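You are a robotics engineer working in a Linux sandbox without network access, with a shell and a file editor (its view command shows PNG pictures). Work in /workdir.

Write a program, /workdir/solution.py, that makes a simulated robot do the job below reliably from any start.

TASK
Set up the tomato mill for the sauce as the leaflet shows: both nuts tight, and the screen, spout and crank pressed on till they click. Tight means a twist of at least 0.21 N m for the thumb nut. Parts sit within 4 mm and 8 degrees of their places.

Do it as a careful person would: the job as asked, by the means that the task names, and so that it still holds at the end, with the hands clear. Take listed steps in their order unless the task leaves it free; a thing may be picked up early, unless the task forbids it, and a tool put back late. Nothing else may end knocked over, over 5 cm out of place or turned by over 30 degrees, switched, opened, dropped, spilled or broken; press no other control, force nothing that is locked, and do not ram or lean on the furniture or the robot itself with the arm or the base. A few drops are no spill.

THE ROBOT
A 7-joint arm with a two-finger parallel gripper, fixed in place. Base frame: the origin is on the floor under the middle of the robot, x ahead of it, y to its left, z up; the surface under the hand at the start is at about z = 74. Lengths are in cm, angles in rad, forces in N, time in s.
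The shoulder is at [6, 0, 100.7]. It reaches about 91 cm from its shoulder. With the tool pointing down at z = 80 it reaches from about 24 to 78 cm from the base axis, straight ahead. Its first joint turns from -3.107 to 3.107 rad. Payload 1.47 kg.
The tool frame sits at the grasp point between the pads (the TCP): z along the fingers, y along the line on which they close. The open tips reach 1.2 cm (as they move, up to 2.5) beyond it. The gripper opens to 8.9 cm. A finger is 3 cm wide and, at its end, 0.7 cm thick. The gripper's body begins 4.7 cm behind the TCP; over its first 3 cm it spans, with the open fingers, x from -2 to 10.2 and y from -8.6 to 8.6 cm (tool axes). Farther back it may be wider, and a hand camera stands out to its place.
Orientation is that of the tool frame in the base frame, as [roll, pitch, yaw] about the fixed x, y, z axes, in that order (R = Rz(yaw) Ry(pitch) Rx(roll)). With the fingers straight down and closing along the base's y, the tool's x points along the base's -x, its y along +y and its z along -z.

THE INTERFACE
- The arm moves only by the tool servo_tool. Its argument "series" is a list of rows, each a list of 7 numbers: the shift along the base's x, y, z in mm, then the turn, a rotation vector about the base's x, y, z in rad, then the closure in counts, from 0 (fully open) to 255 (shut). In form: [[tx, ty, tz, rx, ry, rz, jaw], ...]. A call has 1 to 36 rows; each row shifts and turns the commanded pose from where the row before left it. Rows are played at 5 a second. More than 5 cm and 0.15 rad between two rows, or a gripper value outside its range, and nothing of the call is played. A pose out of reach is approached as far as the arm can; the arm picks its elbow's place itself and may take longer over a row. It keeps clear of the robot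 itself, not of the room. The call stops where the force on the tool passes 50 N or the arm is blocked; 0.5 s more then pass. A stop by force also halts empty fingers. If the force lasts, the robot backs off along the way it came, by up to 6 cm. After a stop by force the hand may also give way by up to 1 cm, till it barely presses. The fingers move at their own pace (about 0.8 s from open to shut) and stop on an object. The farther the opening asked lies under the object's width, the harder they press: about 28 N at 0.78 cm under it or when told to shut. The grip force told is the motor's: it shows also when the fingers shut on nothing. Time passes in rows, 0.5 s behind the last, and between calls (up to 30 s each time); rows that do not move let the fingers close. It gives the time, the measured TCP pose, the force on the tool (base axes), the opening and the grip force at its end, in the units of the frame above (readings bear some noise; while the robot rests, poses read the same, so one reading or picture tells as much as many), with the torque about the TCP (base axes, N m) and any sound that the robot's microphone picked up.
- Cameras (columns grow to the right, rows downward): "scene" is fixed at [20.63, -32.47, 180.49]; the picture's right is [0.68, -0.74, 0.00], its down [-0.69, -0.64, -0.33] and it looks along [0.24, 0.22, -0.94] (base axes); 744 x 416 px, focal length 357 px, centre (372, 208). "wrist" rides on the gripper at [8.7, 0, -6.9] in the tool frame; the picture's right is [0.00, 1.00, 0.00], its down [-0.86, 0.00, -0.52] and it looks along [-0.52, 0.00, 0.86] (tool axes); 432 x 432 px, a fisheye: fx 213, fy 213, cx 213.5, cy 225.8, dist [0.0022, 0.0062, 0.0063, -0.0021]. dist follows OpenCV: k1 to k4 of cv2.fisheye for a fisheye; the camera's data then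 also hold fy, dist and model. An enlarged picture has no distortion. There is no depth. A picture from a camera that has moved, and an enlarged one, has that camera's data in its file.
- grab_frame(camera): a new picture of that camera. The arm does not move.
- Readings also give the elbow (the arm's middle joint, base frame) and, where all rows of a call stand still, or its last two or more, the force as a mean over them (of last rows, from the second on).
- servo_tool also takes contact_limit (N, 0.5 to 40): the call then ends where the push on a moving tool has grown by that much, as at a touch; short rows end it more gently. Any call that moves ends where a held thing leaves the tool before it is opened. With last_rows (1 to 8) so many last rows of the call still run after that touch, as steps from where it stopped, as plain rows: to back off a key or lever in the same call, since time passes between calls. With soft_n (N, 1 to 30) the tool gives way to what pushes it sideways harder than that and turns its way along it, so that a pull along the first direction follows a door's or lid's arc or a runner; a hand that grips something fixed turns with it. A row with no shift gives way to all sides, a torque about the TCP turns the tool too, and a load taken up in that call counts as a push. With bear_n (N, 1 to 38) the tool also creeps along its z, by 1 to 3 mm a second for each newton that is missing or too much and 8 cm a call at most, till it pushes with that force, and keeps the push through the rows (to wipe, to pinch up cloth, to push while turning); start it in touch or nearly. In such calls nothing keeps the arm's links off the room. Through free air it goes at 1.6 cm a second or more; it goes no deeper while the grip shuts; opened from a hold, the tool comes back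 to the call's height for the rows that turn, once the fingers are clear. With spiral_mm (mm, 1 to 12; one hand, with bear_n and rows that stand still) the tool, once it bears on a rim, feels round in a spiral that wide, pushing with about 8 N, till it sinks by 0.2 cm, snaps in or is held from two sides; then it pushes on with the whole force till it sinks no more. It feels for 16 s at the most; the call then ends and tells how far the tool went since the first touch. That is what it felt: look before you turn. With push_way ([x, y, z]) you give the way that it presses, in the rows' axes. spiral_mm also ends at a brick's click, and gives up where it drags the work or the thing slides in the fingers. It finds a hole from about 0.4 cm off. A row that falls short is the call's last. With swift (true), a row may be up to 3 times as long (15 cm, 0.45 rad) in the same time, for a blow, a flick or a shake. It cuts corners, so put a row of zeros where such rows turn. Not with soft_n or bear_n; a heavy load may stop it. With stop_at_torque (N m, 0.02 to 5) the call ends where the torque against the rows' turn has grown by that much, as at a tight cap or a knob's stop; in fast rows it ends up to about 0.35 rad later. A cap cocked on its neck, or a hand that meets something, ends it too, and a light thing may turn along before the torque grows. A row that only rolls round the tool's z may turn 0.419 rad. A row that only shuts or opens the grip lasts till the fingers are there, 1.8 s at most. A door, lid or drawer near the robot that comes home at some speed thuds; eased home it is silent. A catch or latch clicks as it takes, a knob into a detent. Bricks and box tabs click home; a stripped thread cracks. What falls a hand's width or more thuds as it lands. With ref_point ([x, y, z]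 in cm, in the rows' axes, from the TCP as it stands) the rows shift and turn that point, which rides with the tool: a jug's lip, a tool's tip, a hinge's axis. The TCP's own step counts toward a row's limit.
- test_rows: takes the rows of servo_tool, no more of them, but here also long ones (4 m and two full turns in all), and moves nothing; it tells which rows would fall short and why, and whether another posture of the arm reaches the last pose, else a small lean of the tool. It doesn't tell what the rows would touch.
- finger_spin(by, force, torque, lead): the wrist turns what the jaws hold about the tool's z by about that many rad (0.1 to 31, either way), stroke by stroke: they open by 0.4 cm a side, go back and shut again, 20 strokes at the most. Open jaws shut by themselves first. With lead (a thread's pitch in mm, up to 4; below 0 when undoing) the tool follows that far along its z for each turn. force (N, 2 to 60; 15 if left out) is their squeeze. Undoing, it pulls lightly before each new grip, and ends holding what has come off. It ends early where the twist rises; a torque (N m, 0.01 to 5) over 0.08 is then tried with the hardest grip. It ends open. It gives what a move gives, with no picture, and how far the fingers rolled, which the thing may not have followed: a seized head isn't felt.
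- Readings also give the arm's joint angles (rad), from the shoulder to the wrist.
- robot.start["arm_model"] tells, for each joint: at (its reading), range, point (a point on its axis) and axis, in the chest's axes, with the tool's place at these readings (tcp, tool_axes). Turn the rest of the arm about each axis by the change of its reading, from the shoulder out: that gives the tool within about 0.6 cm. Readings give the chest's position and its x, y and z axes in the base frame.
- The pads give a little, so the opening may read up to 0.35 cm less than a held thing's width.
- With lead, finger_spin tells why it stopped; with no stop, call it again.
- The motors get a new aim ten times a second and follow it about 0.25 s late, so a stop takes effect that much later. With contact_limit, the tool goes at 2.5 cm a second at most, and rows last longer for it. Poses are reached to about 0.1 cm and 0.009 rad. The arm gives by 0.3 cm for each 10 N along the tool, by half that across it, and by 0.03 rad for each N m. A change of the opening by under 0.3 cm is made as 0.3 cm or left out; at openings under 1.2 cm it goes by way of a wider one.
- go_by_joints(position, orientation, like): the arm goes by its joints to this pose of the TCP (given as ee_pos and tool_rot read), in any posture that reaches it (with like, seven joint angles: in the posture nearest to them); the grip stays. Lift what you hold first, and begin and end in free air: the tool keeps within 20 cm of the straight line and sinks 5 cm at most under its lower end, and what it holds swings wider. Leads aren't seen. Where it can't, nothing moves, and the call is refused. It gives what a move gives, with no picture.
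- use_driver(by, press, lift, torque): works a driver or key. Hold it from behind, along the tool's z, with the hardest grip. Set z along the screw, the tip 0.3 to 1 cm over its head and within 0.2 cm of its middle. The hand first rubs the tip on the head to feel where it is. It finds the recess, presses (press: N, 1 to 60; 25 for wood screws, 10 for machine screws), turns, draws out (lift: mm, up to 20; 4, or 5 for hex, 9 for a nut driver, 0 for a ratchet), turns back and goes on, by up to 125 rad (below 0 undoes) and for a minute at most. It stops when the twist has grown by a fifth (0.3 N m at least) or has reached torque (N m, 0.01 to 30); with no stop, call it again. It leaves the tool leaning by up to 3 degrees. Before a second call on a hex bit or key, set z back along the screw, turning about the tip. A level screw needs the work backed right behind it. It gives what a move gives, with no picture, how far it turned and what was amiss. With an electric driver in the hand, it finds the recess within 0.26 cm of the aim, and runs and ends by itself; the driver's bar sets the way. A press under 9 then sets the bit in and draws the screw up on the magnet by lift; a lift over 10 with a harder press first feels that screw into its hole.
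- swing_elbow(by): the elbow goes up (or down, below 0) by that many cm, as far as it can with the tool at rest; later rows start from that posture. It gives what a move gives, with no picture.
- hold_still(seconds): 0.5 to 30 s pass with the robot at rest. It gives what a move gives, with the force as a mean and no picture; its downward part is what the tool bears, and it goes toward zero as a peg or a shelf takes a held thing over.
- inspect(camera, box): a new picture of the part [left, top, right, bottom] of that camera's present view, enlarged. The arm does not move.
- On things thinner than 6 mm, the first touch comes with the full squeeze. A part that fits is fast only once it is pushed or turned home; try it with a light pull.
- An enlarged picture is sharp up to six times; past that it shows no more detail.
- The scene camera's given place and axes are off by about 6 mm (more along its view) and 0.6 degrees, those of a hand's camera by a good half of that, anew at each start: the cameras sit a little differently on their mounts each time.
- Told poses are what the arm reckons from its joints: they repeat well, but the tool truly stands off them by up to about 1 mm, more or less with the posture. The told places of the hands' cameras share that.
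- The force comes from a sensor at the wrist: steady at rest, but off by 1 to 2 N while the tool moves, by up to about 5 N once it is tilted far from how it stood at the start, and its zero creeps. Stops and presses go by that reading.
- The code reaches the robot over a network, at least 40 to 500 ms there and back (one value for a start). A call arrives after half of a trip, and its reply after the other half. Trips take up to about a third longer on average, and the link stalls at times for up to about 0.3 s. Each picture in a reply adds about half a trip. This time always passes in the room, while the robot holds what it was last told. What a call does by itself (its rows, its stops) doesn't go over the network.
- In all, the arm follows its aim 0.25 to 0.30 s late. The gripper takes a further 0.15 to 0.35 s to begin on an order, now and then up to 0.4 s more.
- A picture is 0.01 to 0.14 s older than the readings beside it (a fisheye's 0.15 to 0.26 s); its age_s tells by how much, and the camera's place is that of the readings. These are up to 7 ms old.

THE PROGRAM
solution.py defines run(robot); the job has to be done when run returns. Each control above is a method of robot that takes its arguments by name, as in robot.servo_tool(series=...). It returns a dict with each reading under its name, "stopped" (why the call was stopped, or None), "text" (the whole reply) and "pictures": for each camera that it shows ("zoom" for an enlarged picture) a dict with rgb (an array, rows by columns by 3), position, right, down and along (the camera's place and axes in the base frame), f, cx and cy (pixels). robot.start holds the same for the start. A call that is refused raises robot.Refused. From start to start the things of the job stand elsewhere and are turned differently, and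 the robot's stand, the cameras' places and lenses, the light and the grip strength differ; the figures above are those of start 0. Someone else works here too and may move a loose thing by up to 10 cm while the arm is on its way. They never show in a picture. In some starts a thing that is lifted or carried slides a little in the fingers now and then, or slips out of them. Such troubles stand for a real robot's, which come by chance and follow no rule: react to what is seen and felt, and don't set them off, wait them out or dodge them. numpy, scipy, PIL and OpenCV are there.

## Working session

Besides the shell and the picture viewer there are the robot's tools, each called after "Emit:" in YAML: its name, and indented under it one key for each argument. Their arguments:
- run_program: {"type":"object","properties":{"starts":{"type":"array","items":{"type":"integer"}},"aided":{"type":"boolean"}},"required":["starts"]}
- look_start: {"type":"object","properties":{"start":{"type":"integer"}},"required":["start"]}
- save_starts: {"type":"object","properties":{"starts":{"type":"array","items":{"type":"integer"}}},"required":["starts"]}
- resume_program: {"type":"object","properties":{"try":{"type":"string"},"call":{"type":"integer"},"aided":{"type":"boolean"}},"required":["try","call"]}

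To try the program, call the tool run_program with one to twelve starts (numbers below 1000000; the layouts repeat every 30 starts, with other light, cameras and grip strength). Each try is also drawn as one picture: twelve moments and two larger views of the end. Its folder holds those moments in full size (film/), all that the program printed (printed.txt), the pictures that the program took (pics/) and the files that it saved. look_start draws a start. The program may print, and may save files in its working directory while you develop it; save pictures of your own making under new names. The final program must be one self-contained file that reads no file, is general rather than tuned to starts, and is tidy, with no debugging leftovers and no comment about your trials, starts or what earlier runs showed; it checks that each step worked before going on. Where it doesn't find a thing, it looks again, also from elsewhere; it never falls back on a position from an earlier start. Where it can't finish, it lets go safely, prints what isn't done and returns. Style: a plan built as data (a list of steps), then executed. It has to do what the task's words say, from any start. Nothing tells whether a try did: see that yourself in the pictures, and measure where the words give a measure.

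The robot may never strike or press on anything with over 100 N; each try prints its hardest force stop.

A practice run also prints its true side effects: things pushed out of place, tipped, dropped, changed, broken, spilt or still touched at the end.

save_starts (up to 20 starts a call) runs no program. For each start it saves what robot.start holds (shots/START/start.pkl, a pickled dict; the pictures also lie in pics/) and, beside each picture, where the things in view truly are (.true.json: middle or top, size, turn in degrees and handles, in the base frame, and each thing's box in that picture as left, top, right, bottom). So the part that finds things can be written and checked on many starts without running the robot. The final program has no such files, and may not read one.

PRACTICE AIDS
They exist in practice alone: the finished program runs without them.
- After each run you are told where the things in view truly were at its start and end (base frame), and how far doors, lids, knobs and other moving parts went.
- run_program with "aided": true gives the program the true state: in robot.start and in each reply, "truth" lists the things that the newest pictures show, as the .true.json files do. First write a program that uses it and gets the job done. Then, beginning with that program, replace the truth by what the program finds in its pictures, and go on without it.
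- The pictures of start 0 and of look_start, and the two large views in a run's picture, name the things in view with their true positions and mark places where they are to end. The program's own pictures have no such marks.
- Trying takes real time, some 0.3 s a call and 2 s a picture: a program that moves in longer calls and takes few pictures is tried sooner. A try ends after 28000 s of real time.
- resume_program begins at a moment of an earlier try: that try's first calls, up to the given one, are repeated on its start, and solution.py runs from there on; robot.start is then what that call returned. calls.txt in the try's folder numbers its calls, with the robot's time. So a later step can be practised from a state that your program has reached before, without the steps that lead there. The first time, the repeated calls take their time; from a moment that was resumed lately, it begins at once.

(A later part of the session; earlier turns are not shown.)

Emit:
run_program:
  starts: [1,2,3,4,5,6]
  aided: true

```text
start 1: the program ran to its end; ended at 1111 s after 487 calls; force stops 0; side effects: none; picture: runs/030_start1/film.png
truly, at the start (base frame, cm): mill housing middle [21.6, 65.8, 78.3], turned -26.0 degrees; mill worm middle [71.5, 35.9, 79.0], turned 30.0 degrees; spacer bush middle [3.0, 48.1, 77.0], turned -41.0 degrees; hopper middle [63.0, 10.2, 77.7], turned -14.0 degrees; tomato pusher middle [24.5, 27.0, 79.4], turned 10.0 degrees; pulp bowl middle [47.2, 20.8, 76.5], turned -31.0 degrees; skin cup middle [19.8, 47.9, 76.5], turned -6.0 degrees; thumb nut middle [17.1, 29.2, 75.0], turned 177.0 degrees; thumb nut middle [26.5, 34.2, 75.0], turned 100.0 degrees; cone screen middle [63.9, 29.9, 79.1], turned 131.0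 degrees; skin spout middle [75.0, 25.3, 79.0], turned 146.0 degrees; mill crank middle [-4.5, 52.2, 77.1], turned 62.0 degrees
truly, at the end (base frame, cm): mill housing middle [33.1, 46.4, 87.4], turned 106.0 degrees; spacer bush middle [28.0, 49.3, 86.5], turned -84.0 degrees; hopper middle [34.1, 45.9, 94.0], turned 32.0 degrees; tomato pusher middle [34.0, 45.9, 95.1], turned 10.0 degrees; pulp bowl middle [41.5, 41.6, 77.9], turned -17.0 degrees; skin cup middle [50.0, 36.7, 77.9], turned -80.0 degrees; thumb nut middle [31.1, 40.8, 84.7], turned 5.0 degrees; thumb nut middle [36.9, 50.9, 84.7], turned 51.0 degrees; cone screen middle [41.9, 41.4, 86.6], turned -121.0 degrees; skin spout middle [48.0, 37.9, 86.6], turned -120.0 degrees; mill crank middle [23.7, 51.9, 83.1], turned -102.0 degrees; leaflet middle [55.7, 67.6, 87.3], turned -34.0 degrees

start 2: the program ran to its end; ended at 306 s after 171 calls; force stops 0; side effects: none; picture: runs/030_start2/film.png
truly, at the start (base frame, cm): mill housing middle [51.8, 40.6, 78.3], turned -60.0 degrees; mill worm middle [71.2, -22.7, 79.0], turned -20.0 degrees; spacer bush middle [33.1, 26.2, 77.0], turned -89.0 degrees; hopper middle [47.3, -33.3, 77.7], turned -67.0 degrees; tomato pusher middle [57.6, 24.8, 79.4], turned -46.0 degrees; pulp bowl middle [42.4, -14.9, 76.5], turned -82.0 degrees; skin cup middle [38.9, 15.4, 76.5], turned -167.0 degrees; thumb nut middle [46.3, -2.7, 75.0], turned -150.0 degrees; thumb nut middle [29.6, 16.4, 75.0], turned 72.0 degrees; cone screen middle [61.6, -20.7, 79.1], turned 81.0 degrees; skin spout middle [65.2, -32.1, 79.0], turned 96.0 degrees; mill crank middle [31.1, 34.6, 77.1], turned 14.0 degrees; crank rest middle [31.6, 32.3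, 75.2], turned -76.0 degrees
truly, at the end (base frame, cm): mill housing middle [51.8, 40.6, 78.3], turned -60.0 degrees; mill worm middle [71.2, -22.7, 79.0], turned -20.0 degrees; spacer bush middle [33.1, 26.2, 77.0], turned -89.0 degrees; hopper middle [47.3, -33.3, 77.7], turned -67.0 degrees; tomato pusher middle [57.6, 24.8, 79.4], turned -46.0 degrees; pulp bowl middle [42.4, -14.9, 76.5], turned -82.0 degrees; skin cup middle [38.9, 15.4, 76.5], turned -167.0 degrees; thumb nut middle [46.3, -2.7, 75.0], turned -150.0 degrees; thumb nut middle [29.6, 16.4, 75.0], turned 72.0 degrees; cone screen middle [61.6, -20.7, 79.1], turned 81.0 degrees; skin spout middle [65.2, -32.1, 79.0], turned 96.0 degrees; mill crank middle [31.1, 34.6, 77.1], turned 14.0 degrees
the mill's base was not found

start 3: the program ran to its end; ended at 179 s after 74 calls; force stops 0; side effects: none; picture: runs/030_start3/film.png
truly, at the start (base frame, cm): mill housing middle [25.0, 57.2, 78.3], turned -27.0 degrees; mill worm middle [78.8, 35.3, 79.0], turned 40.0 degrees; spacer bush middle [8.2, 43.8, 77.0], turned -22.0 degrees; hopper middle [68.9, 3.3, 77.7], turned -26.0 degrees; tomato pusher middle [24.9, 34.2, 79.4], turned -83.0 degrees; pulp bowl middle [54.0, 12.7, 76.5], turned -30.0 degrees; skin cup middle [34.8, 20.6, 76.5], turned -164.0 degrees; thumb nut middle [44.4, 25.0, 75.0], turned -58.0 degrees; thumb nut middle [42.9, 14.1, 75.0], turned -51.0 degrees; cone screen middle [72.2, 28.1, 79.1], turned 140.0 degrees; skin spout middle [83.9, 25.4, 79.0], turned 156.0 degrees; mill crank middle [-0.3, 45.2, 77.1], turned 81.0 degrees
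truly, at the end (base frame, cm): mill housing middle [25.0, 57.2, 78.3], turned -27.0 degrees; mill worm middle [78.8, 35.3, 79.0], turned 40.0 degrees; spacer bush middle [8.2, 43.8, 77.0], turned -22.0 degrees; hopper middle [68.9, 3.3, 77.7], turned -26.0 degrees; tomato pusher middle [24.9, 34.2, 79.4], turned -83.0 degrees; pulp bowl middle [63.0, 14.4, 76.5], turned -30.0 degrees; skin cup middle [34.8, 20.6, 76.5], turned -164.0 degrees; thumb nut middle [44.4, 25.0, 75.0], turned -58.0 degrees; thumb nut middle [42.9, 14.1, 75.0], turned -51.0 degrees; cone screen middle [72.2, 28.1, 79.1], turned 140.0 degrees; skin spout middle [83.9, 25.4, 79.0], turned 156.0 degrees; mill crank middle [-0.3, 45.2, 77.1], turned 81.0 degrees; drying rack middle [78.3, 30.8, 76.3], turned -13.0 degrees; cooking grate middle [87.8, -3.7, 75.3], turned -20.0 degrees
the bowl is not between the fingers

start 4: the program ran to its end; ended at 569 s after 246 calls; force stops 0; side effects: mill nut1 is still touched; picture: runs/030_start4/film.png
truly, at the start (base frame, cm): mill housing middle [19.5, 65.8, 78.3], turned -56.0 degrees; mill worm middle [71.2, 42.2, 79.0], turned 32.0 degrees; spacer bush middle [6.5, 51.9, 77.0], turned -23.0 degrees; hopper middle [64.0, 14.7, 77.7], turned -30.0 degrees; tomato pusher middle [25.1, 40.9, 79.4], turned -163.0 degrees; pulp bowl middle [48.3, 24.1, 76.5], turned -32.0 degrees; skin cup middle [35.3, 32.0, 76.5], turned 66.0 degrees; thumb nut middle [17.1, 44.9, 75.0], turned -100.0 degrees; thumb nut middle [26.3, 50.5, 75.0], turned 48.0 degrees; cone screen middle [63.8, 35.9, 79.1], turned 133.0 degrees; skin spout middle [75.0, 31.7, 79.0], turned 148.0 degrees; mill crank middle [-1.9, 53.5, 77.1],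 turned 79.0 degrees
truly, at the end (base frame, cm): mill housing middle [33.0, 51.3, 87.4], turned -122.0 degrees; mill worm middle [71.2, 42.2, 79.0], turned 32.0 degrees; hopper middle [64.0, 14.7, 77.7], turned -30.0 degrees; tomato pusher middle [25.1, 40.9, 79.4], turned -163.0 degrees; pulp bowl middle [41.6, 46.6, 77.9], turned -16.0 degrees; skin cup middle [50.0, 41.8, 77.9], turned 21.0 degrees; thumb nut middle [36.9, 55.9, 84.7], turned -120.0 degrees; thumb nut middle [25.3, 51.1, 80.9], turned 48.0 degrees; cone screen middle [63.8, 35.9, 79.1], turned 133.0 degrees; skin spout middle [75.0, 31.7, 79.0], turned 148.0 degrees; crank rest middle [0.4, 53.0, 75.2], turned -11.0 degrees; leaflet middle [53.9, 73.5, 87.3], turned -37.0 degrees
no clear way for the hand

start 5: the program ran to its end; ended at 1063 s after 476 calls; force stops 0; side effects: none; picture: runs/030_start5/film.png
truly, at the start (base frame, cm): mill housing middle [47.0, 26.6, 78.3], turned -46.0 degrees; mill worm middle [70.0, -30.1, 79.0], turned -22.0 degrees; spacer bush middle [29.8, 25.2, 77.0], turned -104.0 degrees; hopper middle [48.6, -42.0, 77.7], turned -75.0 degrees; tomato pusher middle [60.3, 24.0, 79.4], turned -61.0 degrees; pulp bowl middle [43.3, -17.6, 76.5], turned 30.0 degrees; skin cup middle [39.0, -0.2, 76.5], turned -134.0 degrees; thumb nut middle [57.6, 16.8, 75.0], turned 166.0 degrees; thumb nut middle [42.3, 14.6, 75.0], turned -158.0 degrees; cone screen middle [60.5, -27.8, 79.1], turned 79.0 degrees; skin spout middle [63.8, -39.3, 79.0], turned 94.0 degrees; mill crank middle [30.1, 33.8, 77.1], turned -1.0 degrees; drying rack middle [65.8, -31.8, 76.3], turned -74.0 degrees; cooking grate middle [56.0, -61.2, 75.3], turned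 -65.0 degrees
truly, at the end (base frame, cm): mill housing middle [52.5, 5.9, 87.4], turned 62.0 degrees; spacer bush middle [50.8, 11.7, 86.5], turned -142.0 degrees; hopper middle [52.9, 4.9, 94.0], turned -28.0 degrees; tomato pusher middle [52.9, 4.9, 95.1], turned -91.0 degrees; pulp bowl middle [55.4, -3.7, 77.9], turned 47.0 degrees; skin cup middle [57.8, -12.8, 77.9], turned -179.0 degrees; thumb nut middle [58.5, 6.4, 84.7], turned -177.0 degrees; cone screen middle [55.3, -3.8, 86.6], turned -164.0 degrees; skin spout middle [57.3, -10.6, 86.6], turned -164.0 degrees; mill crank middle [49.5, 16.4, 83.1], turned -136.0 degrees; leaflet middle [84.5, 6.2, 87.3], turned -75.0 degrees

start 6: the program ran to its end; ended at 715 s after 268 calls; force stops 0; side effects: none; picture: runs/030_start6/film.png
truly, at the start (base frame, cm): mill housing middle [67.9, -23.2, 78.3], turned -102.0 degrees; mill worm middle [34.0, -76.8, 79.0], turned -69.0 degrees; spacer bush middle [50.0, -21.1, 77.0], turned -106.0 degrees; hopper middle [9.3, -67.9, 77.7], turned -117.0 degrees; tomato pusher middle [48.9, -27.6, 79.4], turned -95.0 degrees; pulp bowl middle [13.7, -52.2, 76.5], turned 15.0 degrees; skin cup middle [30.3, -40.8, 76.5], turned -141.0 degrees; thumb nut middle [39.2, -11.3, 75.0], turned -173.0 degrees; thumb nut middle [34.6, -30.0, 75.0], turned -62.0 degrees; cone screen middle [29.2, -68.4, 79.1], turned 32.0 degrees; skin spout middle [23.0, -78.6, 79.0], turned 48.0 degrees; mill crank middle [50.6, -12.5, 77.1], turned -3.0 degrees
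truly, at the end (base frame, cm): mill housing middle [46.4, -38.2, 87.4], turned -45.0 degrees; mill worm middle [34.0, -76.8, 79.0], turned -69.0 degrees; spacer bush middle [50.0, -21.1, 77.0], turned -106.0 degrees; hopper middle [9.3, -67.9, 77.7], turned -117.0 degrees; tomato pusher middle [48.9, -27.6, 79.4], turned -95.0 degrees; pulp bowl middle [41.6, -46.5, 77.9], turned 48.0 degrees; skin cup middle [36.9, -55.0, 77.9], turned 174.0 degrees; thumb nut middle [40.8, -36.1, 84.7], turned -14.0 degrees; thumb nut middle [50.9, -41.9, 84.7], turned -25.0 degrees; cone screen middle [29.2, -68.4, 79.1], turned 32.0 degrees; skin spout middle [23.0, -78.6, 79.0], turned 48.0 degrees; mill crank middle [50.6, -12.5, 77.1], turned -3.0 degrees; crank rest middle [50.4, -14.9, 75.2], turned -93.0 degrees; leaflet middle [68.3, -60.3, 87.3], turned -121.0 degrees
no grip on the worm is in reach
```

```bash
cd /workdir
cd runs; for s in 1 5; do echo "## $s"; /workdir/dev/lg 030_start$s/log.txt | grep -E "FINGERS|CHECK|TRUTH|TWIST|REFUSED|TROUBLE|heard|^x |spiral" | sed -E 's/ T \[[^]]*\]//' | cut -c1-150; done
```

```text
## 1
FINGERS [-0.01 0.05] 0.896
TRUTH bowl err [0.02 0.04 0.03] tilt 0 c [41.7, 41.5, 80.4]
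CHECK bowl 0.927 [-0.12 0.03 -0.05 -0. -0. 0.78]
TRUTH bowl err [0.11 -0.03 -0.04] tilt 0 c [41.5, 41.6, 77.9]
TRUTH cup err [0.07 -0.01 -0.06] tilt 0 c [49.9, 36.8, 80.5]
CHECK cup 0.920 [0.03 0.02 -0.03 0. 0. -0.79]
TRUTH cup err [0.05 0.03 -0.02] tilt 0 c [50.0, 36.7, 77.9]
TRUTH housing err [0.05 -0.07 -0.05] tilt 90 c [33.0, 46.4, 91.4]
CHECK housing 0.852 [0.01 0.05 0.07 0. -0. -0.]
TRUTH housing err [0.1 0.04 0.02] tilt 90 c [33.1, 46.4, 87.4]
TRUTH far nut err [0.08 0.07 0.06] tilt 0 c [36.9, 50.8, 89.5]
TRUTH far nut err [0.07 0.07 0.01] tilt 0 c [36.9, 50.8, 87.0]
 #198 servo t508 TQ [36.96 50.84 86.92] F [0.3 0.7 0.2] w 3.59 stopped in row 10: TWIST
TWIST [0.03 0.23 0.25 0.31 0.39] True
CHECK far nut 0.762 [0. -0.01 0.12 0. 0. -0.]
TRUTH far nut err [0.06 -0.05 -0.] tilt 0 c [36.9, 50.9, 84.7]
TRUTH near nut err [0.11 -0.05 0.09] tilt 0 c [31.1, 40.8, 89.5]
TRUTH near nut err [-0.01 -0.08 0.03] tilt 0 c [31.2, 40.9, 87.0]
 #261 servo t731 TQ [31.21 40.82 86.86] F [0. 0.9 0.1] w 3.55 stopped in row 10: TWIST
TWIST [0.16 0.2 0.44 0.29 0.34] True
CHECK near nut 0.816 [0.01 0.01 0.15 -0. 0. -0.]
TRUTH near nut err [0.13 -0.01 0.02] tilt 0 c [31.1, 40.8, 84.7]
TRUTH worm err [0.14 0.01 -0.03] tilt 90 c [49.2, 37.1, 86.7]
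TRUTH worm err [0.09 0. -0.07] tilt 90 c [42.9, 40.8, 86.7]
CHECK worm 0.783 [0.06 -0. -0.09 1.92 0.01 -0.01]
TRUTH worm err [0.17 -0.03 -0.06] tilt 89 c [35.5, 45.0, 86.5]
TRUTH screen err [0.04 -0.01 -0.14] tilt 90 c [52.7, 35.2, 86.7]
TRUTH screen err [0.08 -0.01 -0.03] tilt 89 c [43.9, 40.2, 86.6]
 #336 servo t861 [-2.17 1.24 -0.01] CL5 [37.84 43.76 87.5] F [0.8 0.7 -2.3] w 6.55 heard: snap | stopped in row 13: TOUCH
CHECK screen 0.776 [-0.04 -0. -0.03 -0.01 0. -0.]
TRUTH screen err [0.02 0.01 -0.07] tilt 90 c [41.9, 41.4, 86.6]
TRUTH spout err [0.13 -0.03 -0.03] tilt 90 c [50.6, 36.4, 86.6]
 #359 servo t900 [-2.87 1.66 0.01] CL5 [48.1 37.83 88.52] F [0.9 -0.3 -0.1] w 3.55 heard: snap | stopped in row 17: TOUCH
CHECK spout 0.720 [0.02 0.01 0.1 -0.19 -0. 0.]
TRUTH spout err [0.08 -0.08 0.01] tilt 90 c [48.0, 37.9, 86.6]
TRUTH bush err [0.11 0.02 -0.01] tilt 90 c [23.6, 51.9, 86.6]
CHECK bush 0.742 [0.05 -0.04 -0.05 -0.1 0. 0.]
TRUTH bush err [0.05 0.04 0.04] tilt 89 c [28.0, 49.3, 86.5]
 REFUSED go_by_joints it found no way there; nothing moved
TRUTH crank err [0.06 0.05 0.01] tilt 90 c [21.1, 53.2, 83.1]
x 0.451 0.630 [-0.16 -3.89 14.51] [[-2.29, 0.16, -0.06], [1.26, 0.15, 0.88]] False
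x 0.131 0.310 [-1.27 -3.15 13.81] [[-2.08, 0.19, 0.06], [1.16, 0.18, 0.91]] False
 #429 servo t1017 [0.13 -0.08 0.06] [26.14 50.61 89.48] F [-3.8 -1. 14.6] w 3.00 heard: snap
x -0.189 -0.040 [-2.81 -2.88 14.51] [[-1.93, 0.17, 0.16], [0.97, 0.15, 0.93]] True
CHECK crank 0.439 [0.08 -0.04 -0. 0.02 0.01 -0.01]
TRUTH crank err [0.12 -0. 0.05] tilt 89 c [23.7, 51.9, 83.1]
TRUTH hopper err [0.02 0.01 -0.07] tilt 0 c [34.0, 45.8, 97.3]
CHECK hopper 0.844 [-0.02 0.01 -0.12 0. -0. 1.31]
TRUTH hopper err [0.03 -0.07 -0.04] tilt 0 c [34.1, 45.9, 94.0]
TRUTH pusher err [0.08 -0.03 -0.03] tilt 0 c [34.0, 45.9, 104.5]
TRUTH pusher err [-0.02 -0.04 -0.05] tilt 0 c [34.1, 45.9, 98.7]
CHECK pusher 0.510 [-0.01 0.03 -0.01 -0. 0. -0.79]
TRUTH pusher err [0.09 -0.04 -0.03] tilt 0 c [34.0, 45.9, 95.1]
## 5
FINGERS [0.12 -0.31] 0.342
TRUTH bowl err [-0.27 0.11 -0.14] tilt 0 c [55.1, -3.6, 80.5]
CHECK bowl 0.913 [0.17 0.04 -0.07 0.01 -0. 1.58]
TRUTH bowl err [-0.26 -0.04 -0.1] tilt 0 c [55.4, -3.7, 77.9]
TRUTH cup err [-0.26 0.2 -0.07] tilt 0 c [57.9, -13.0, 80.5]
CHECK cup 0.843 [0.01 0.05 -0.02 0. -0.01 0.52]
TRUTH cup err [-0.15 0.08 -0.05] tilt 0 c [57.8, -12.8, 77.9]
TRUTH housing err [-0.17 0.27 -0.11] tilt 90 c [52.7, 5.7, 91.5]
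 #129 servo t281 {'bear_n': 8, 'spiral_mm': 4} [52.8 4.96 87.88] F [3.3 1.5 5.] w 5.61 | the tool went since the first touch: [-0.21, 0.02, 0.0]
CHECK housing 0.717 [-0.11 -0.17 -0. 0.01 -0.01 0.01]
TRUTH housing err [-0.15 0.15 -0.02] tilt 90 c [52.5, 5.9, 87.4]
TRUTH far nut err [-0.17 -0.11 0.] tilt 0 c [58.6, 6.3, 89.6]
TRUTH far nut err [-0.22 -0.06 -0.07] tilt 0 c [58.6, 6.3, 87.1]
 #185 servo t484 TQ [58.51 6.43 86.9] F [0. 0.9 0.1] w 3.59 stopped in row 10: TWIST
TWIST [0.27 0.26 0.3 0.39 0.43] True
CHECK far nut 0.772 [-0.06 -0.05 0.07 0.01 -0. 0.]
TRUTH far nut err [-0.14 -0.15 -0.06] tilt 0 c [58.5, 6.4, 84.7]
TRUTH near nut err [0.06 0.31 -0.03] tilt 0 c [47.2, 3.2, 89.6]
TRUTH near nut err [0.11 0.25 -0.08] tilt 0 c [47.4, 3.2, 87.1]
 #223 servo t556 {'bear_n': 8, 'spiral_mm': 4} [47.37 3.34 87.3] F [9.6 1.9 3.3] w 2.79 | the tool went since the first touch: [-0.09, -0.01, -0.05]
 #253 servo t724 TQ [47.29 3.35 86.84] F [-0.3 2.2 -0.4] w 2.75 stopped in row 17: TWIST
TWIST [0.01 0.28 0.28 0.36 0.39] True
CHECK near nut 0.613 [-0.12 -0.01 0.07 0. -0. 0.]
TRUTH near nut err [-0.09 -0.07 -0.] tilt 0 c [47.3, 3.3, 84.7]
TRUTH worm err [-0.17 0.22 -0.1] tilt 90 c [57.6, -12.1, 86.8]
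TRUTH worm err [-0.21 0.27 -0.09] tilt 90 c [55.8, -5.0, 86.7]
CHECK worm 0.765 [0.03 -0.01 -0.1 1.98 0. -0.]
TRUTH worm err [-0.06 0.11 -0.2] tilt 89 c [53.3, 3.2, 86.5]
TRUTH screen err [-0.21 0.28 -0.04] tilt 90 c [58.7, -15.9, 86.7]
TRUTH screen err [-0.18 0.23 -0.11] tilt 90 c [56.1, -6.2, 86.7]
 #328 servo t838 [-0.73 2.55 -0.02] CL5 [54.01 0.76 87.43] F [-0.8 1.6 -2.3] w 6.55 heard: snap | stopped in row 14: TOUCH
CHECK screen 0.791 [-0.03 -0. -0.01 -0.01 0. 0.]
TRUTH screen err [-0.1 0.19 -0.06] tilt 90 c [55.3, -3.8, 86.6]
TRUTH spout err [-0.19 0.27 -0.09] tilt 90 c [58.0, -13.7, 86.7]
 #350 servo t870 [-0.91 3.17 -0.02] CL5 [57.43 -10.91 88.3] F [-0.2 0.4 -1.1] w 3.49 heard: snap | stopped in row 17: TOUCH
CHECK spout 0.750 [0.05 0. 0.09 -0. -0. 0.]
TRUTH spout err [-0.09 0.12 -0.02] tilt 90 c [57.3, -10.6, 86.6]
TRUTH bush err [0.22 -0.29 -0.19] tilt 90 c [49.3, 16.8, 86.6]
CHECK bush 0.746 [-0.08 -0.03 0.01 -0.11 0.01 0.]
TRUTH bush err [0.14 -0.11 -0.01] tilt 89 c [50.8, 11.7, 86.5]
TRUTH crank err [-0.13 -0.13 -0.24] tilt 91 c [48.6, 19.2, 83.3]
x 0.424 0.580 [0.48 -5.21 15.23] [[-2.12, 0.22, 0.06], [1.25, 0.19, 0.95]] False
 #417 servo t973 [0.04 -0.14 0.06] [50.38 13.86 89.36] F [-5.3 1.6 14.9] w 3.13 heard: snap
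x 0.104 0.220 [-0.73 -4.34 15.33] [[-1.91, 0.22, 0.16], [1.12, 0.22, 0.95]] True
CHECK crank 0.559 [0. -0.02 0.06 0.02 0.01 -0.]
TRUTH crank err [-0.09 -0.1 0.07] tilt 89 c [49.5, 16.4, 83.1]
TRUTH hopper err [-0.18 -0.07 -0.06] tilt 1 c [52.8, 4.9, 97.3]
CHECK hopper 0.844 [0. 0.01 -0.04 0.01 -0. 2.09]
TRUTH hopper err [-0.11 -0.08 -0.05] tilt 0 c [52.8, 4.9, 94.0]
TRUTH pusher err [-0.23 -0.03 -0.01] tilt 1 c [52.7, 4.9, 104.5]
TRUTH pusher err [-0.26 -0.07 -0.04] tilt 0 c [52.9, 4.9, 98.7]
CHECK pusher 0.477 [0.03 -0.01 -0.03 0. 0. -1.31]
TRUTH pusher err [-0.16 -0.05 -0.09] tilt 0 c [52.9, 4.9, 95.1]
```

```bash
cd /workdir; ls; ls dev dev/src runs | head -100; wc -l dev/src/*
```

```text
dev
pics
runs
shots
solution.py
start0
dev:
F1.pkl
F2.pkl
F3.pkl
build.py
col.py
e1.py
e2.py
e3.py
f1.py
f2.py
f3.py
f4.py
fitd.py
geom.py
lg
lib0.py
models.py
mont.py
resid.py
show.py
sol.py
src
t1.py
t2.py
t3.py
t4.py
t5.py
t6.py
t7.py
t8.py
tri.py
x1.py
x2.py
x3.py

dev/src:
0_head.py
1_geom.py
2_models.py
3_see.py
4_arm.py
5_bench.py
6_survey.py
7_grip.py
8_work.py
9_dbg.py

runs:
003_start10
004_start0
005_start0
006_start0
007_start0
007_start6
008_start0
009_start0
010_start0
010_start13
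010_start6
011_start0
012_start0
013_start0
014_start0
015_start0
016_start0
017_start0
018_start0
018_start13
019_start0
019_start13
020_start0
021_start0
022_start0
023_start0
024_start0
025_start0
026_start0
027_start0
028_start0
029_start0
030_start1
030_start2
030_start3
030_start4
030_start5
030_start6
   17 dev/src/0_head.py
  186 dev/src/1_geom.py
  137 dev/src/2_models.py
  302 dev/src/3_see.py
  168 dev/src/4_arm.py
  102 dev/src/5_bench.py
  126 dev/src/6_survey.py
   92 dev/src/7_grip.py
  417 dev/src/8_work.py
  109 dev/src/9_dbg.py
 1656 total
```

```bash
cd /workdir/dev/src; cat 0_head.py 1_geom.py 2_models.py
```

```text
"""Sets up the tomato mill as its leaflet shows.

Every part is found by matching a model of its edges to pictures from the hand camera, gripped,
measured again in the fingers, brought to its seat under a force limit and checked there.
Lengths are in cm, angles in rad, forces in N. A pose is a 4 x 4 matrix.
"""
from copy import copy
from dataclasses import dataclass, field
from itertools import product

import cv2
import numpy as np
from scipy.spatial import cKDTree
from scipy.spatial.transform import Rotation

EX, EY, EZ = np.eye(3)
TABLE = 74.0
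# ---------------------------------------------------------------- geometry

def unit(v):
    v = np.asarray(v, float)
    return v / np.linalg.norm(v, axis=-1, keepdims=True)


def cross(a, b):
    return np.array([a[1] * b[2] - a[2] * b[1], a[2] * b[0] - a[0] * b[2], a[0] * b[1] - a[1] * b[0]])


def across(axis):
    u = unit(cross(axis, (0.3, 0.5, 0.8)))
    return u, cross(axis, u)


def turn(vector):
    return cv2.Rodrigues(np.array(vector, float))[0]


def turn_of(matrix):
    return Rotation.from_matrix(matrix).as_rotvec()


def wrap(angle):
    return (angle + np.pi) % (2 * np.pi) - np.pi


def frame(place=(0, 0, 0), axes=None):
    pose = np.eye(4)
    pose[:3, 3] = place
    if axes is not None:
        pose[:3, :3] = axes
    return pose


def upright(x, y, z, yaw=0.0):
    return frame((x, y, z), turn(EZ * yaw))


def inverse(pose):
    return frame(-pose[:3, :3].T @ pose[:3, 3], pose[:3, :3].T)


def carry(pose, points):
    return np.asarray(points, float) @ pose[:3, :3].T + pose[:3, 3]


def shifted(pose, shift):
    return frame(pose[:3, 3] + shift, pose[:3, :3])


def heading(pose):
    return np.arctan2(pose[1, 0], pose[0, 0])


def twist(step):
    return frame(step[:3], turn(step[3:]))


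def twist_of(pose):
    return np.r_[pose[:3, 3], turn_of(pose[:3, :3])]


class Shape:
    """A body of turned surfaces and blocks, which knows the edges that it shows to an eye."""

    def __init__(self):
        self.cones, self.blocks, self.rims, self.flanks, self.bars, self.curves = [], [], [], [], [], []

    def lathe(self, origin, axis, profile):
        """Profile rows: (along, radius, marks); 'o' draws the circle, '-' the flank to the next row."""
        origin, axis = np.array(origin, float), np.array(axis, float)
        for i, (t, r, marks) in enumerate(profile):
            if "o" in marks:
                self.rims.append((origin + t * axis, axis, r))
            if i + 1 < len(profile):
                cone = (origin, axis, t, r, *profile[i + 1][:2])
                self.cones.append(cone)
                if "-" in marks:
                    self.flanks.append(cone)
        return self

    def block(self, low, high, faces=""):
        """Faces whose borders are drawn: X, Y, Z for the high side, x, y, z for the low one."""
        ends = np.array([low, high], float)
        self.blocks.append(ends)
        for face in faces:
            k = "xyz".index(face.lower())
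            corners = np.empty((4, 3))
            corners[:, k] = ends[int(face.isupper()), k]
            corners[:, (k + 1) % 3] = ends[[0, 1, 1, 0], (k + 1) % 3]
            corners[:, (k + 2) % 3] = ends[[0, 0, 1, 1], (k + 2) % 3]
            self.bars += [(corners[i], corners[i - 1]) for i in range(4)]
        return self

    @property
    def length(self):
        """Of all its edges together."""
        return (sum(2 * np.pi * r for _, _, r in self.rims) + sum(2 * abs(cone[4] - cone[2]) for cone in self.flanks)
                + sum(np.linalg.norm(b - a) for a, b in self.bars) + sum(length for _, length in self.curves))

    def skin(self, gap=0.4):
        """Points all over the surface."""
        def steps(a, b):
            return np.linspace(a, b, int(abs(b - a) / gap) + 2)

        points = []
        for origin, axis, t0, r0, t1, r1 in self.cones:
            u, v = across(axis)
            for s in np.linspace(0, 1, int(np.hypot(t1 - t0, r1 - r0) / gap) + 2):
                r = r0 + s * (r1 - r0)
                a = np.linspace(0, 2 * np.pi, int(2 * np.pi * r / gap) + 3)[1:, None]
                points.append(origin + (t0 + s * (t1 - t0)) * axis + r * (np.cos(a) * u + np.sin(a) * v))
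        for low, high in self.blocks:
            grid = np.stack(np.meshgrid(*map(steps, low, high)), -1).reshape(-1, 3)
            points.append(grid[((grid == low) | (grid == high)).any(1)])
        return np.vstack(points)

    def edges(self, eye, gap):
        """Points on the edges that the body itself leaves in view, and their tangents."""
        points, tangents, nudges = [], [], []

        def spread(length, least):
            count = max(least, int(length / gap))
            return (np.arange(count)[:, None] + 0.5) / count

        def line(a, b, nudge):
            s = spread(np.linalg.norm(b - a), 2)
            points.append(a + s * (b - a))
            tangents.append(unit(b - a) + 0 * s)
            nudges.append(nudge + 0 * s)

        for centre, axis, r in self.rims:
            u, v = across(axis)
            a = 2 * np.pi * spread(2 * np.pi * r, 10)
            points.append(centre + r * (np.cos(a) * u + np.sin(a) * v))
            tangents.append(np.cos(a) * v - np.sin(a) * u)
            nudges.append(0 * points[-1])
        for origin, axis, t0, r0, t1, r1 in self.flanks:
            height = (eye - origin) @ axis
            out = eye - origin - height * axis
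            away = np.linalg.norm(out) + 1e-6
            cos = (r0 + (r1 - r0) / (t1 - t0) * (height - t0)) / away
            for side in (-1, 1):
                c = np.clip(cos, -1, 1)
                radial = (c * out + side * np.sqrt(1 - c * c) * cross(axis, out)) / away
                nudge = radial * (0.04 if abs(cos) < 1 else -0.3)
                line(origin + t0 * axis + r0 * radial, origin + t1 * axis + r1 * radial, nudge)
        for a, b in self.bars:
            line(a, b, np.zeros(3))
        for curve, length in self.curves:
            s = spread(length, 12)[:, 0]
            points.append(curve(s))
            tangents.append(unit(curve(s + 1e-4) - points[-1]))
            nudges.append(0 * points[-1])
        points, tangents = np.vstack(points), np.vstack(tangents)
        seen = ~self.hides(points + np.vstack(nudges), eye)
        return points[seen], tangents[seen]

    def hides(self, points, eye, margin=0.0):
        """Which of the points this body hides from the eye."""
        far = np.linalg.norm(eye - points, axis=1)
        way = (eye - points) / far[:, None]
        hidden = np.zeros(len(points), bool)
        with np.errstate(divide="ignore", invalid="ignore"):
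            for low, high in self.blocks:
                a, b = (low - margin - points) / way, (high + margin - points) / way
                enter, leave = np.minimum(a, b).max(1), np.maximum(a, b).min(1)
                hidden |= (leave - np.maximum(enter, 0) > 0.03) & (enter < far)
            for origin, axis, t0, r0, t1, r1 in self.cones:
                h, dh = (points - origin) @ axis, way @ axis
                p, d = points - origin - np.outer(h, axis), way - np.outer(dh, axis)
                if abs(t1 - t0) < 1e-6:
                    s = (t0 - h) / dh
                    r = np.linalg.norm(p + s[:, None] * d, axis=1)
                    hidden |= (s > 0.03) & (s < far) & (r > min(r0, r1)) & (r < max(r0, r1) + margin)
                    continue
                slope = (r1 - r0) / (t1 - t0)
                r, dr = r0 + margin + slope * (h - t0), slope * dh
                a, b, c = (d * d).sum(1) - dr * dr, (p * d).sum(1) - r * dr, (p * p).sum(1) - r * r
                root = np.sqrt(b * b - a * c)
                for s in ((-b - root) / a, (root - b) / a):
                    t = h + s * dh
                    hidden |= (s > 0.03) & (s < far) & (t > min(t0, t1)) & (t < max(t0, t1))
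        return hidden
# ---------------------------------------------------------------- the things
# Parts that go on the mill's axis have x along it, toward the bowls. The others have z up.

ORIGIN = (0, 0, 0)


def base_shape():
    shape = Shape().block((-4.97, -6.17, 0), (22.76, 6.17, 1.19), "Z").block((-2.29, -7.29, 8.4), (2.29, 7.29, 9.0), "Z")
    shape.lathe(ORIGIN, EZ, [(1.2, 3.05, ""), (1.45, 3.05, "o"), (2.4, 1.73, "-"), (8.4, 1.73, "")])
    for side in (-1, 1):
        shape.lathe((0, 5.8 * side, 0), EZ, [(9.0, 0.28, "-"), (10.97, 0.28, "o"), (10.97, 0, "")])
        for x in (-3.8, 21.6):
            shape.lathe((x, 5.0 * side, 0), EZ, [(1.2, 0.39, ""), (1.5, 0.39, "o"), (1.5, 0, "")])
    for x, r in ((8.7, 4.28), (18.3, 2.56)):
        shape.lathe((x, 0, 0), EZ, [(1.2, r + 0.42, ""), (1.7, r + 0.42, ""), (1.7, r, ""), (1.21, r, "o")])
    return shape


def housing_shape():
    shape = Shape().block((-2.38, -7.39, -3.5), (2.38, 7.39, -2.92), "Z")
    for side in (-1, 1):
        shape.lathe((0, 5.8 * side, 0), EZ, [(-2.91, 0.38, "o")])
    shape.lathe(ORIGIN, EX, [(-4.4, 0.6, ""), (-6.2, 0.6, ""), (-6.2, 1.29, "o-"), (-4.4, 1.29, ""), (-4.4, 2.9, "o-"),
                             (4.0, 2.9, "o"), (4.0, 2.6, "o"), (3.6, 2.42, ""), (-3.2, 2.42, ""), (-3.2, 0.6, "")])
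    return shape.lathe(ORIGIN, EZ, [(1.6, 2.4, "-"), (5.2, 2.4, "o"), (5.2, 2.11, "o"), (2.0, 2.11, "")])


def worm_shape():
    def flight(offset):
        def curve(s):
            t, a = 0.6 + 14.4 * s, 14.4 * np.pi * s
            r = np.interp(t, (7.24, 15.4), (2.33, 1.04))
            return np.column_stack([t + offset, r * np.cos(a), r * np.sin(a)])
        return curve, 80

    shape = Shape().lathe(ORIGIN, EX, [(-6.6, 0, ""), (-6.6, 0.4, "o"), (-6.45, 0.5, "-"), (0, 0.5, ""), (0, 2.33, "o"),
                                       (0.3, 2.33, "o"), (0.3, 2.2, ""), (7.24, 2.2, ""), (15.4, 0.9, ""),
                                       (15.4, 0.84, "-"), (16.4, 0.61, "o"), (16.4, 0, "")])
    shape.curves += [flight(-0.13), flight(0.13)]
    return shape


def crank_shape():
    shape = Shape().block((-1.8, -0.7, -7.47), (-1.36, 0.7, -1.0), "yY")
    shape.lathe(ORIGIN, EX, [(-1.4, 0, ""), (-1.4, 0.55, ""), (-0.2, 0.55, ""), (0, 0.73, "o"), (0, 1.2, "o-"),
                             (-2.0, 1.2, "o"), (-2.0, 0, "")])
    return shape.lathe((0, 0, -7), EX, [(-1.8, 0.8, ""), (-2.4, 1.1, "-"), (-7.0, 1.1, ""), (-7.6, 0.8, "o"), (-7.6, 0, "")])


def pot_shape(r):
    return Shape().lathe(ORIGIN, EZ, [(0, 0, ""), (0, r - 0.52, "o-"), (1.6, r, "-"), (4.96, r, "o"), (4.96, r - 0.3, "o"),
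                                      (1.6, r - 0.3, ""), (0.3, r - 0.8, ""), (0.3, 0, "")])


def holder_shape(length, breadth, cradles):
    shape = Shape().block((-length / 2, -breadth / 2, 0), (length / 2, breadth / 2, 0.65), "Z")
    for x, y, thick, wide, top in cradles:
        shape.block((x - thick / 2, y - wide / 2, 0.65), (x + thick / 2, y + wide / 2, top))
    return shape


SHAPES = {
    "base": base_shape(),
    "housing": housing_shape(),
    "worm": worm_shape(),
    "crank": crank_shape(),
    "bowl": pot_shape(4.5),
    "cup": pot_shape(2.8),
    "screen": Shape().lathe(ORIGIN, EX, [(10.8, 1.1, ""), (1.5, 2.5, ""), (1.5, 2.95, ""), (0, 3.07, "o"), (0, 3.4, "o-"),
                                         (1.6, 3.4, "o"), (1.6, 2.77, "-"), (10.8, 1.4, "o-"), (12.4, 1.39, "o"),
                                         (12.4, 1.08, "o"), (10.8, 1.08, "")]),
    "spout": Shape().lathe(ORIGIN, EX, [(1.5, 1.0, ""), (1.5, 1.42, ""), (0, 1.53, "o"), (0, 1.8, "o"), (0.3, 1.8, "o-"),
                                        (0.9, 1.8, "o-"), (4.2, 1.8, "o"), (4.2, 1.0, ""), (1.5, 1.0, "")]),
    "bush": Shape().lathe(ORIGIN, EX, [(-0.55, 0.58, ""), (-0.75, 0.74, "o"), (-0.75, 1.1, "o-"), (0.75, 1.1, "o"),
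                                       (0.75, 0.74, "o"), (0.55, 0.58, ""), (-0.55, 0.58, "")]),
    "hopper": Shape().lathe(ORIGIN, EZ, [(0, 1.68, "o"), (0, 2.0, ""), (1.6, 2.0, ""), (1.6, 2.6, ""), (5.55, 6.0, "o-"),
                                         (7.4, 6.0, "o"), (7.4, 5.64, "o"), (5.6, 5.64, ""), (1.8, 2.3, ""),
                                         (1.8, 1.68, "o"), (0, 1.68, "")]),
    "pusher": Shape().lathe(ORIGIN, EZ, [(0, 0, ""), (0, 1.43, "o-"), (2.4, 1.43, ""), (2.4, 2.1, "o"), (3.0, 2.1, "o"),
                                         (3.0, 1.19, "-"), (10.3, 1.22, ""), (10.82, 0.9, "o"), (10.82, 0, "")]),
    "nut": Shape().lathe(ORIGIN, EZ, [(0, 0.33, ""), (0, 1.2, ""), (0.5, 1.2, ""), (0.5, 1.3, ""), (1.6, 1.3, ""),
                                      (2.0, 1.2, "o"), (2.0, 0.325, "o"), (0, 0.33, "")]),
    "rack": holder_shape(25, 15.9, [(-9.4, 4.55, 0.8, 1.8, 4.72), (0.6, 4.55, 0.8, 5.1, 3.75), (-10.7, -3.95, 0.8, 6.6, 3.2),
                                    (0.1, -3.95, 0.8, 3.3, 4.25), (5.2, -3.95, 0.8, 4.1, 4.03), (8.2, -3.95, 0.8, 4.1, 4.03)]),
    "rest": holder_shape(17, 10, [(6.2, 0, 1.2, 2.8, 2.4), (0.6, 3.5, 1.2, 3.0, 2.4), (-1.6, -3.5, 0.9, 2.8, 2.4),
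                                  (-5.2, -3.5, 0.9, 2.8, 2.4)]),
    "leaflet": Shape().block((-21, 0, -0.2), (21, 30.5, 0), "Z"),
}
SKINS = {kind: shape.skin(1.0 if kind == "leaflet" else 0.4) for kind, shape in SHAPES.items()}
LEAFLET = frame((7, 21, 0), turn(EX * 1.055))

# Where parts lie on their holders.
CRADLED = {
    "rack": {"worm": frame((-5.4, 4.55, 4.98), turn(EX * 2.17)), "screen": frame((-11.5, -3.95, 5.1), turn(EY * 0.012)),
             "spout": frame((4.6, -3.95, 5.0))},
    "rest": {"crank": frame((1.4, 3.5, 3.05), turn(EX * -1.56)), "bush": frame((6.2, 0, 2.98))},
}


# ---------------------------------------------------------------- the hand

WIDEST, FINGER_BREADTH = 8.88, 3.0


def tip_reach(width):
    """How far the fingertips stand beyond the TCP; they swing on links."""
    return np.sqrt(5.5 ** 2 - (width / 2 - 0.89) ** 2) - 3.0


def hand_shape(width):
    tip, half = tip_reach(width), width / 2
    shape = Shape().block((-2, -5.3, -10), (2, 5.3, -4.7)).block((-4.5, -5.3, -24), (4.5, 5.3, -10))
    shape.block((-5.2, -1.7, -10.8), (-2, 1.7, -6.8))
    for side in (-1, 1):
        for x, inner, outer, back, front in ((1.5, 0, 0.75, 4.0, 0), (0.9, 0.3, 1.4, 4.0, 1.2), (0.9, 0.3, 2.3, 5.5, 2.8),
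                                             (1.1, 0.3, 3.5, 7.5, 4.5), (1.1, 0, 4.6, 11, 6.5)):
            ys = sorted((side * (half + inner), side * (half + outer)))
            shape.block((-x, ys[0], tip - back), (x, ys[1], tip - front))
    return shape


CAMERA_BLOCKS = [np.array([(7.0, -1.8, -10.5), (10.6, 1.8, -5.8)]), np.array([(2, -1.8, -14), (12.5, 1.8, -7.7)])]


def hand_room(tool, width, cloud, most=3.0):
    """The least distance from the hand and its camera to the points or the table."""
    blocks = np.array(hand_shape(width).blocks + CAMERA_BLOCKS)
    middle, half = blocks.mean(1), (blocks[:, 1] - blocks[:, 0]) / 2
    room = (carry(tool, middle)[:, 2] - half @ abs(tool[2, :3])).min() - TABLE
    points = carry(inverse(tool), cloud)
    points = points[((points > blocks[:, 0].min(0) - most) & (points < blocks[:, 1].max(0) + most)).all(1)]
    for m, h in zip(middle, half):
        out = abs(points - m) - h
        out = out[out.max(1) < most]
        if len(out):
            room = min(room, (np.linalg.norm(np.maximum(out, 0), axis=1) + np.minimum(out.max(1), 0)).min())
    return min(room, most)
```

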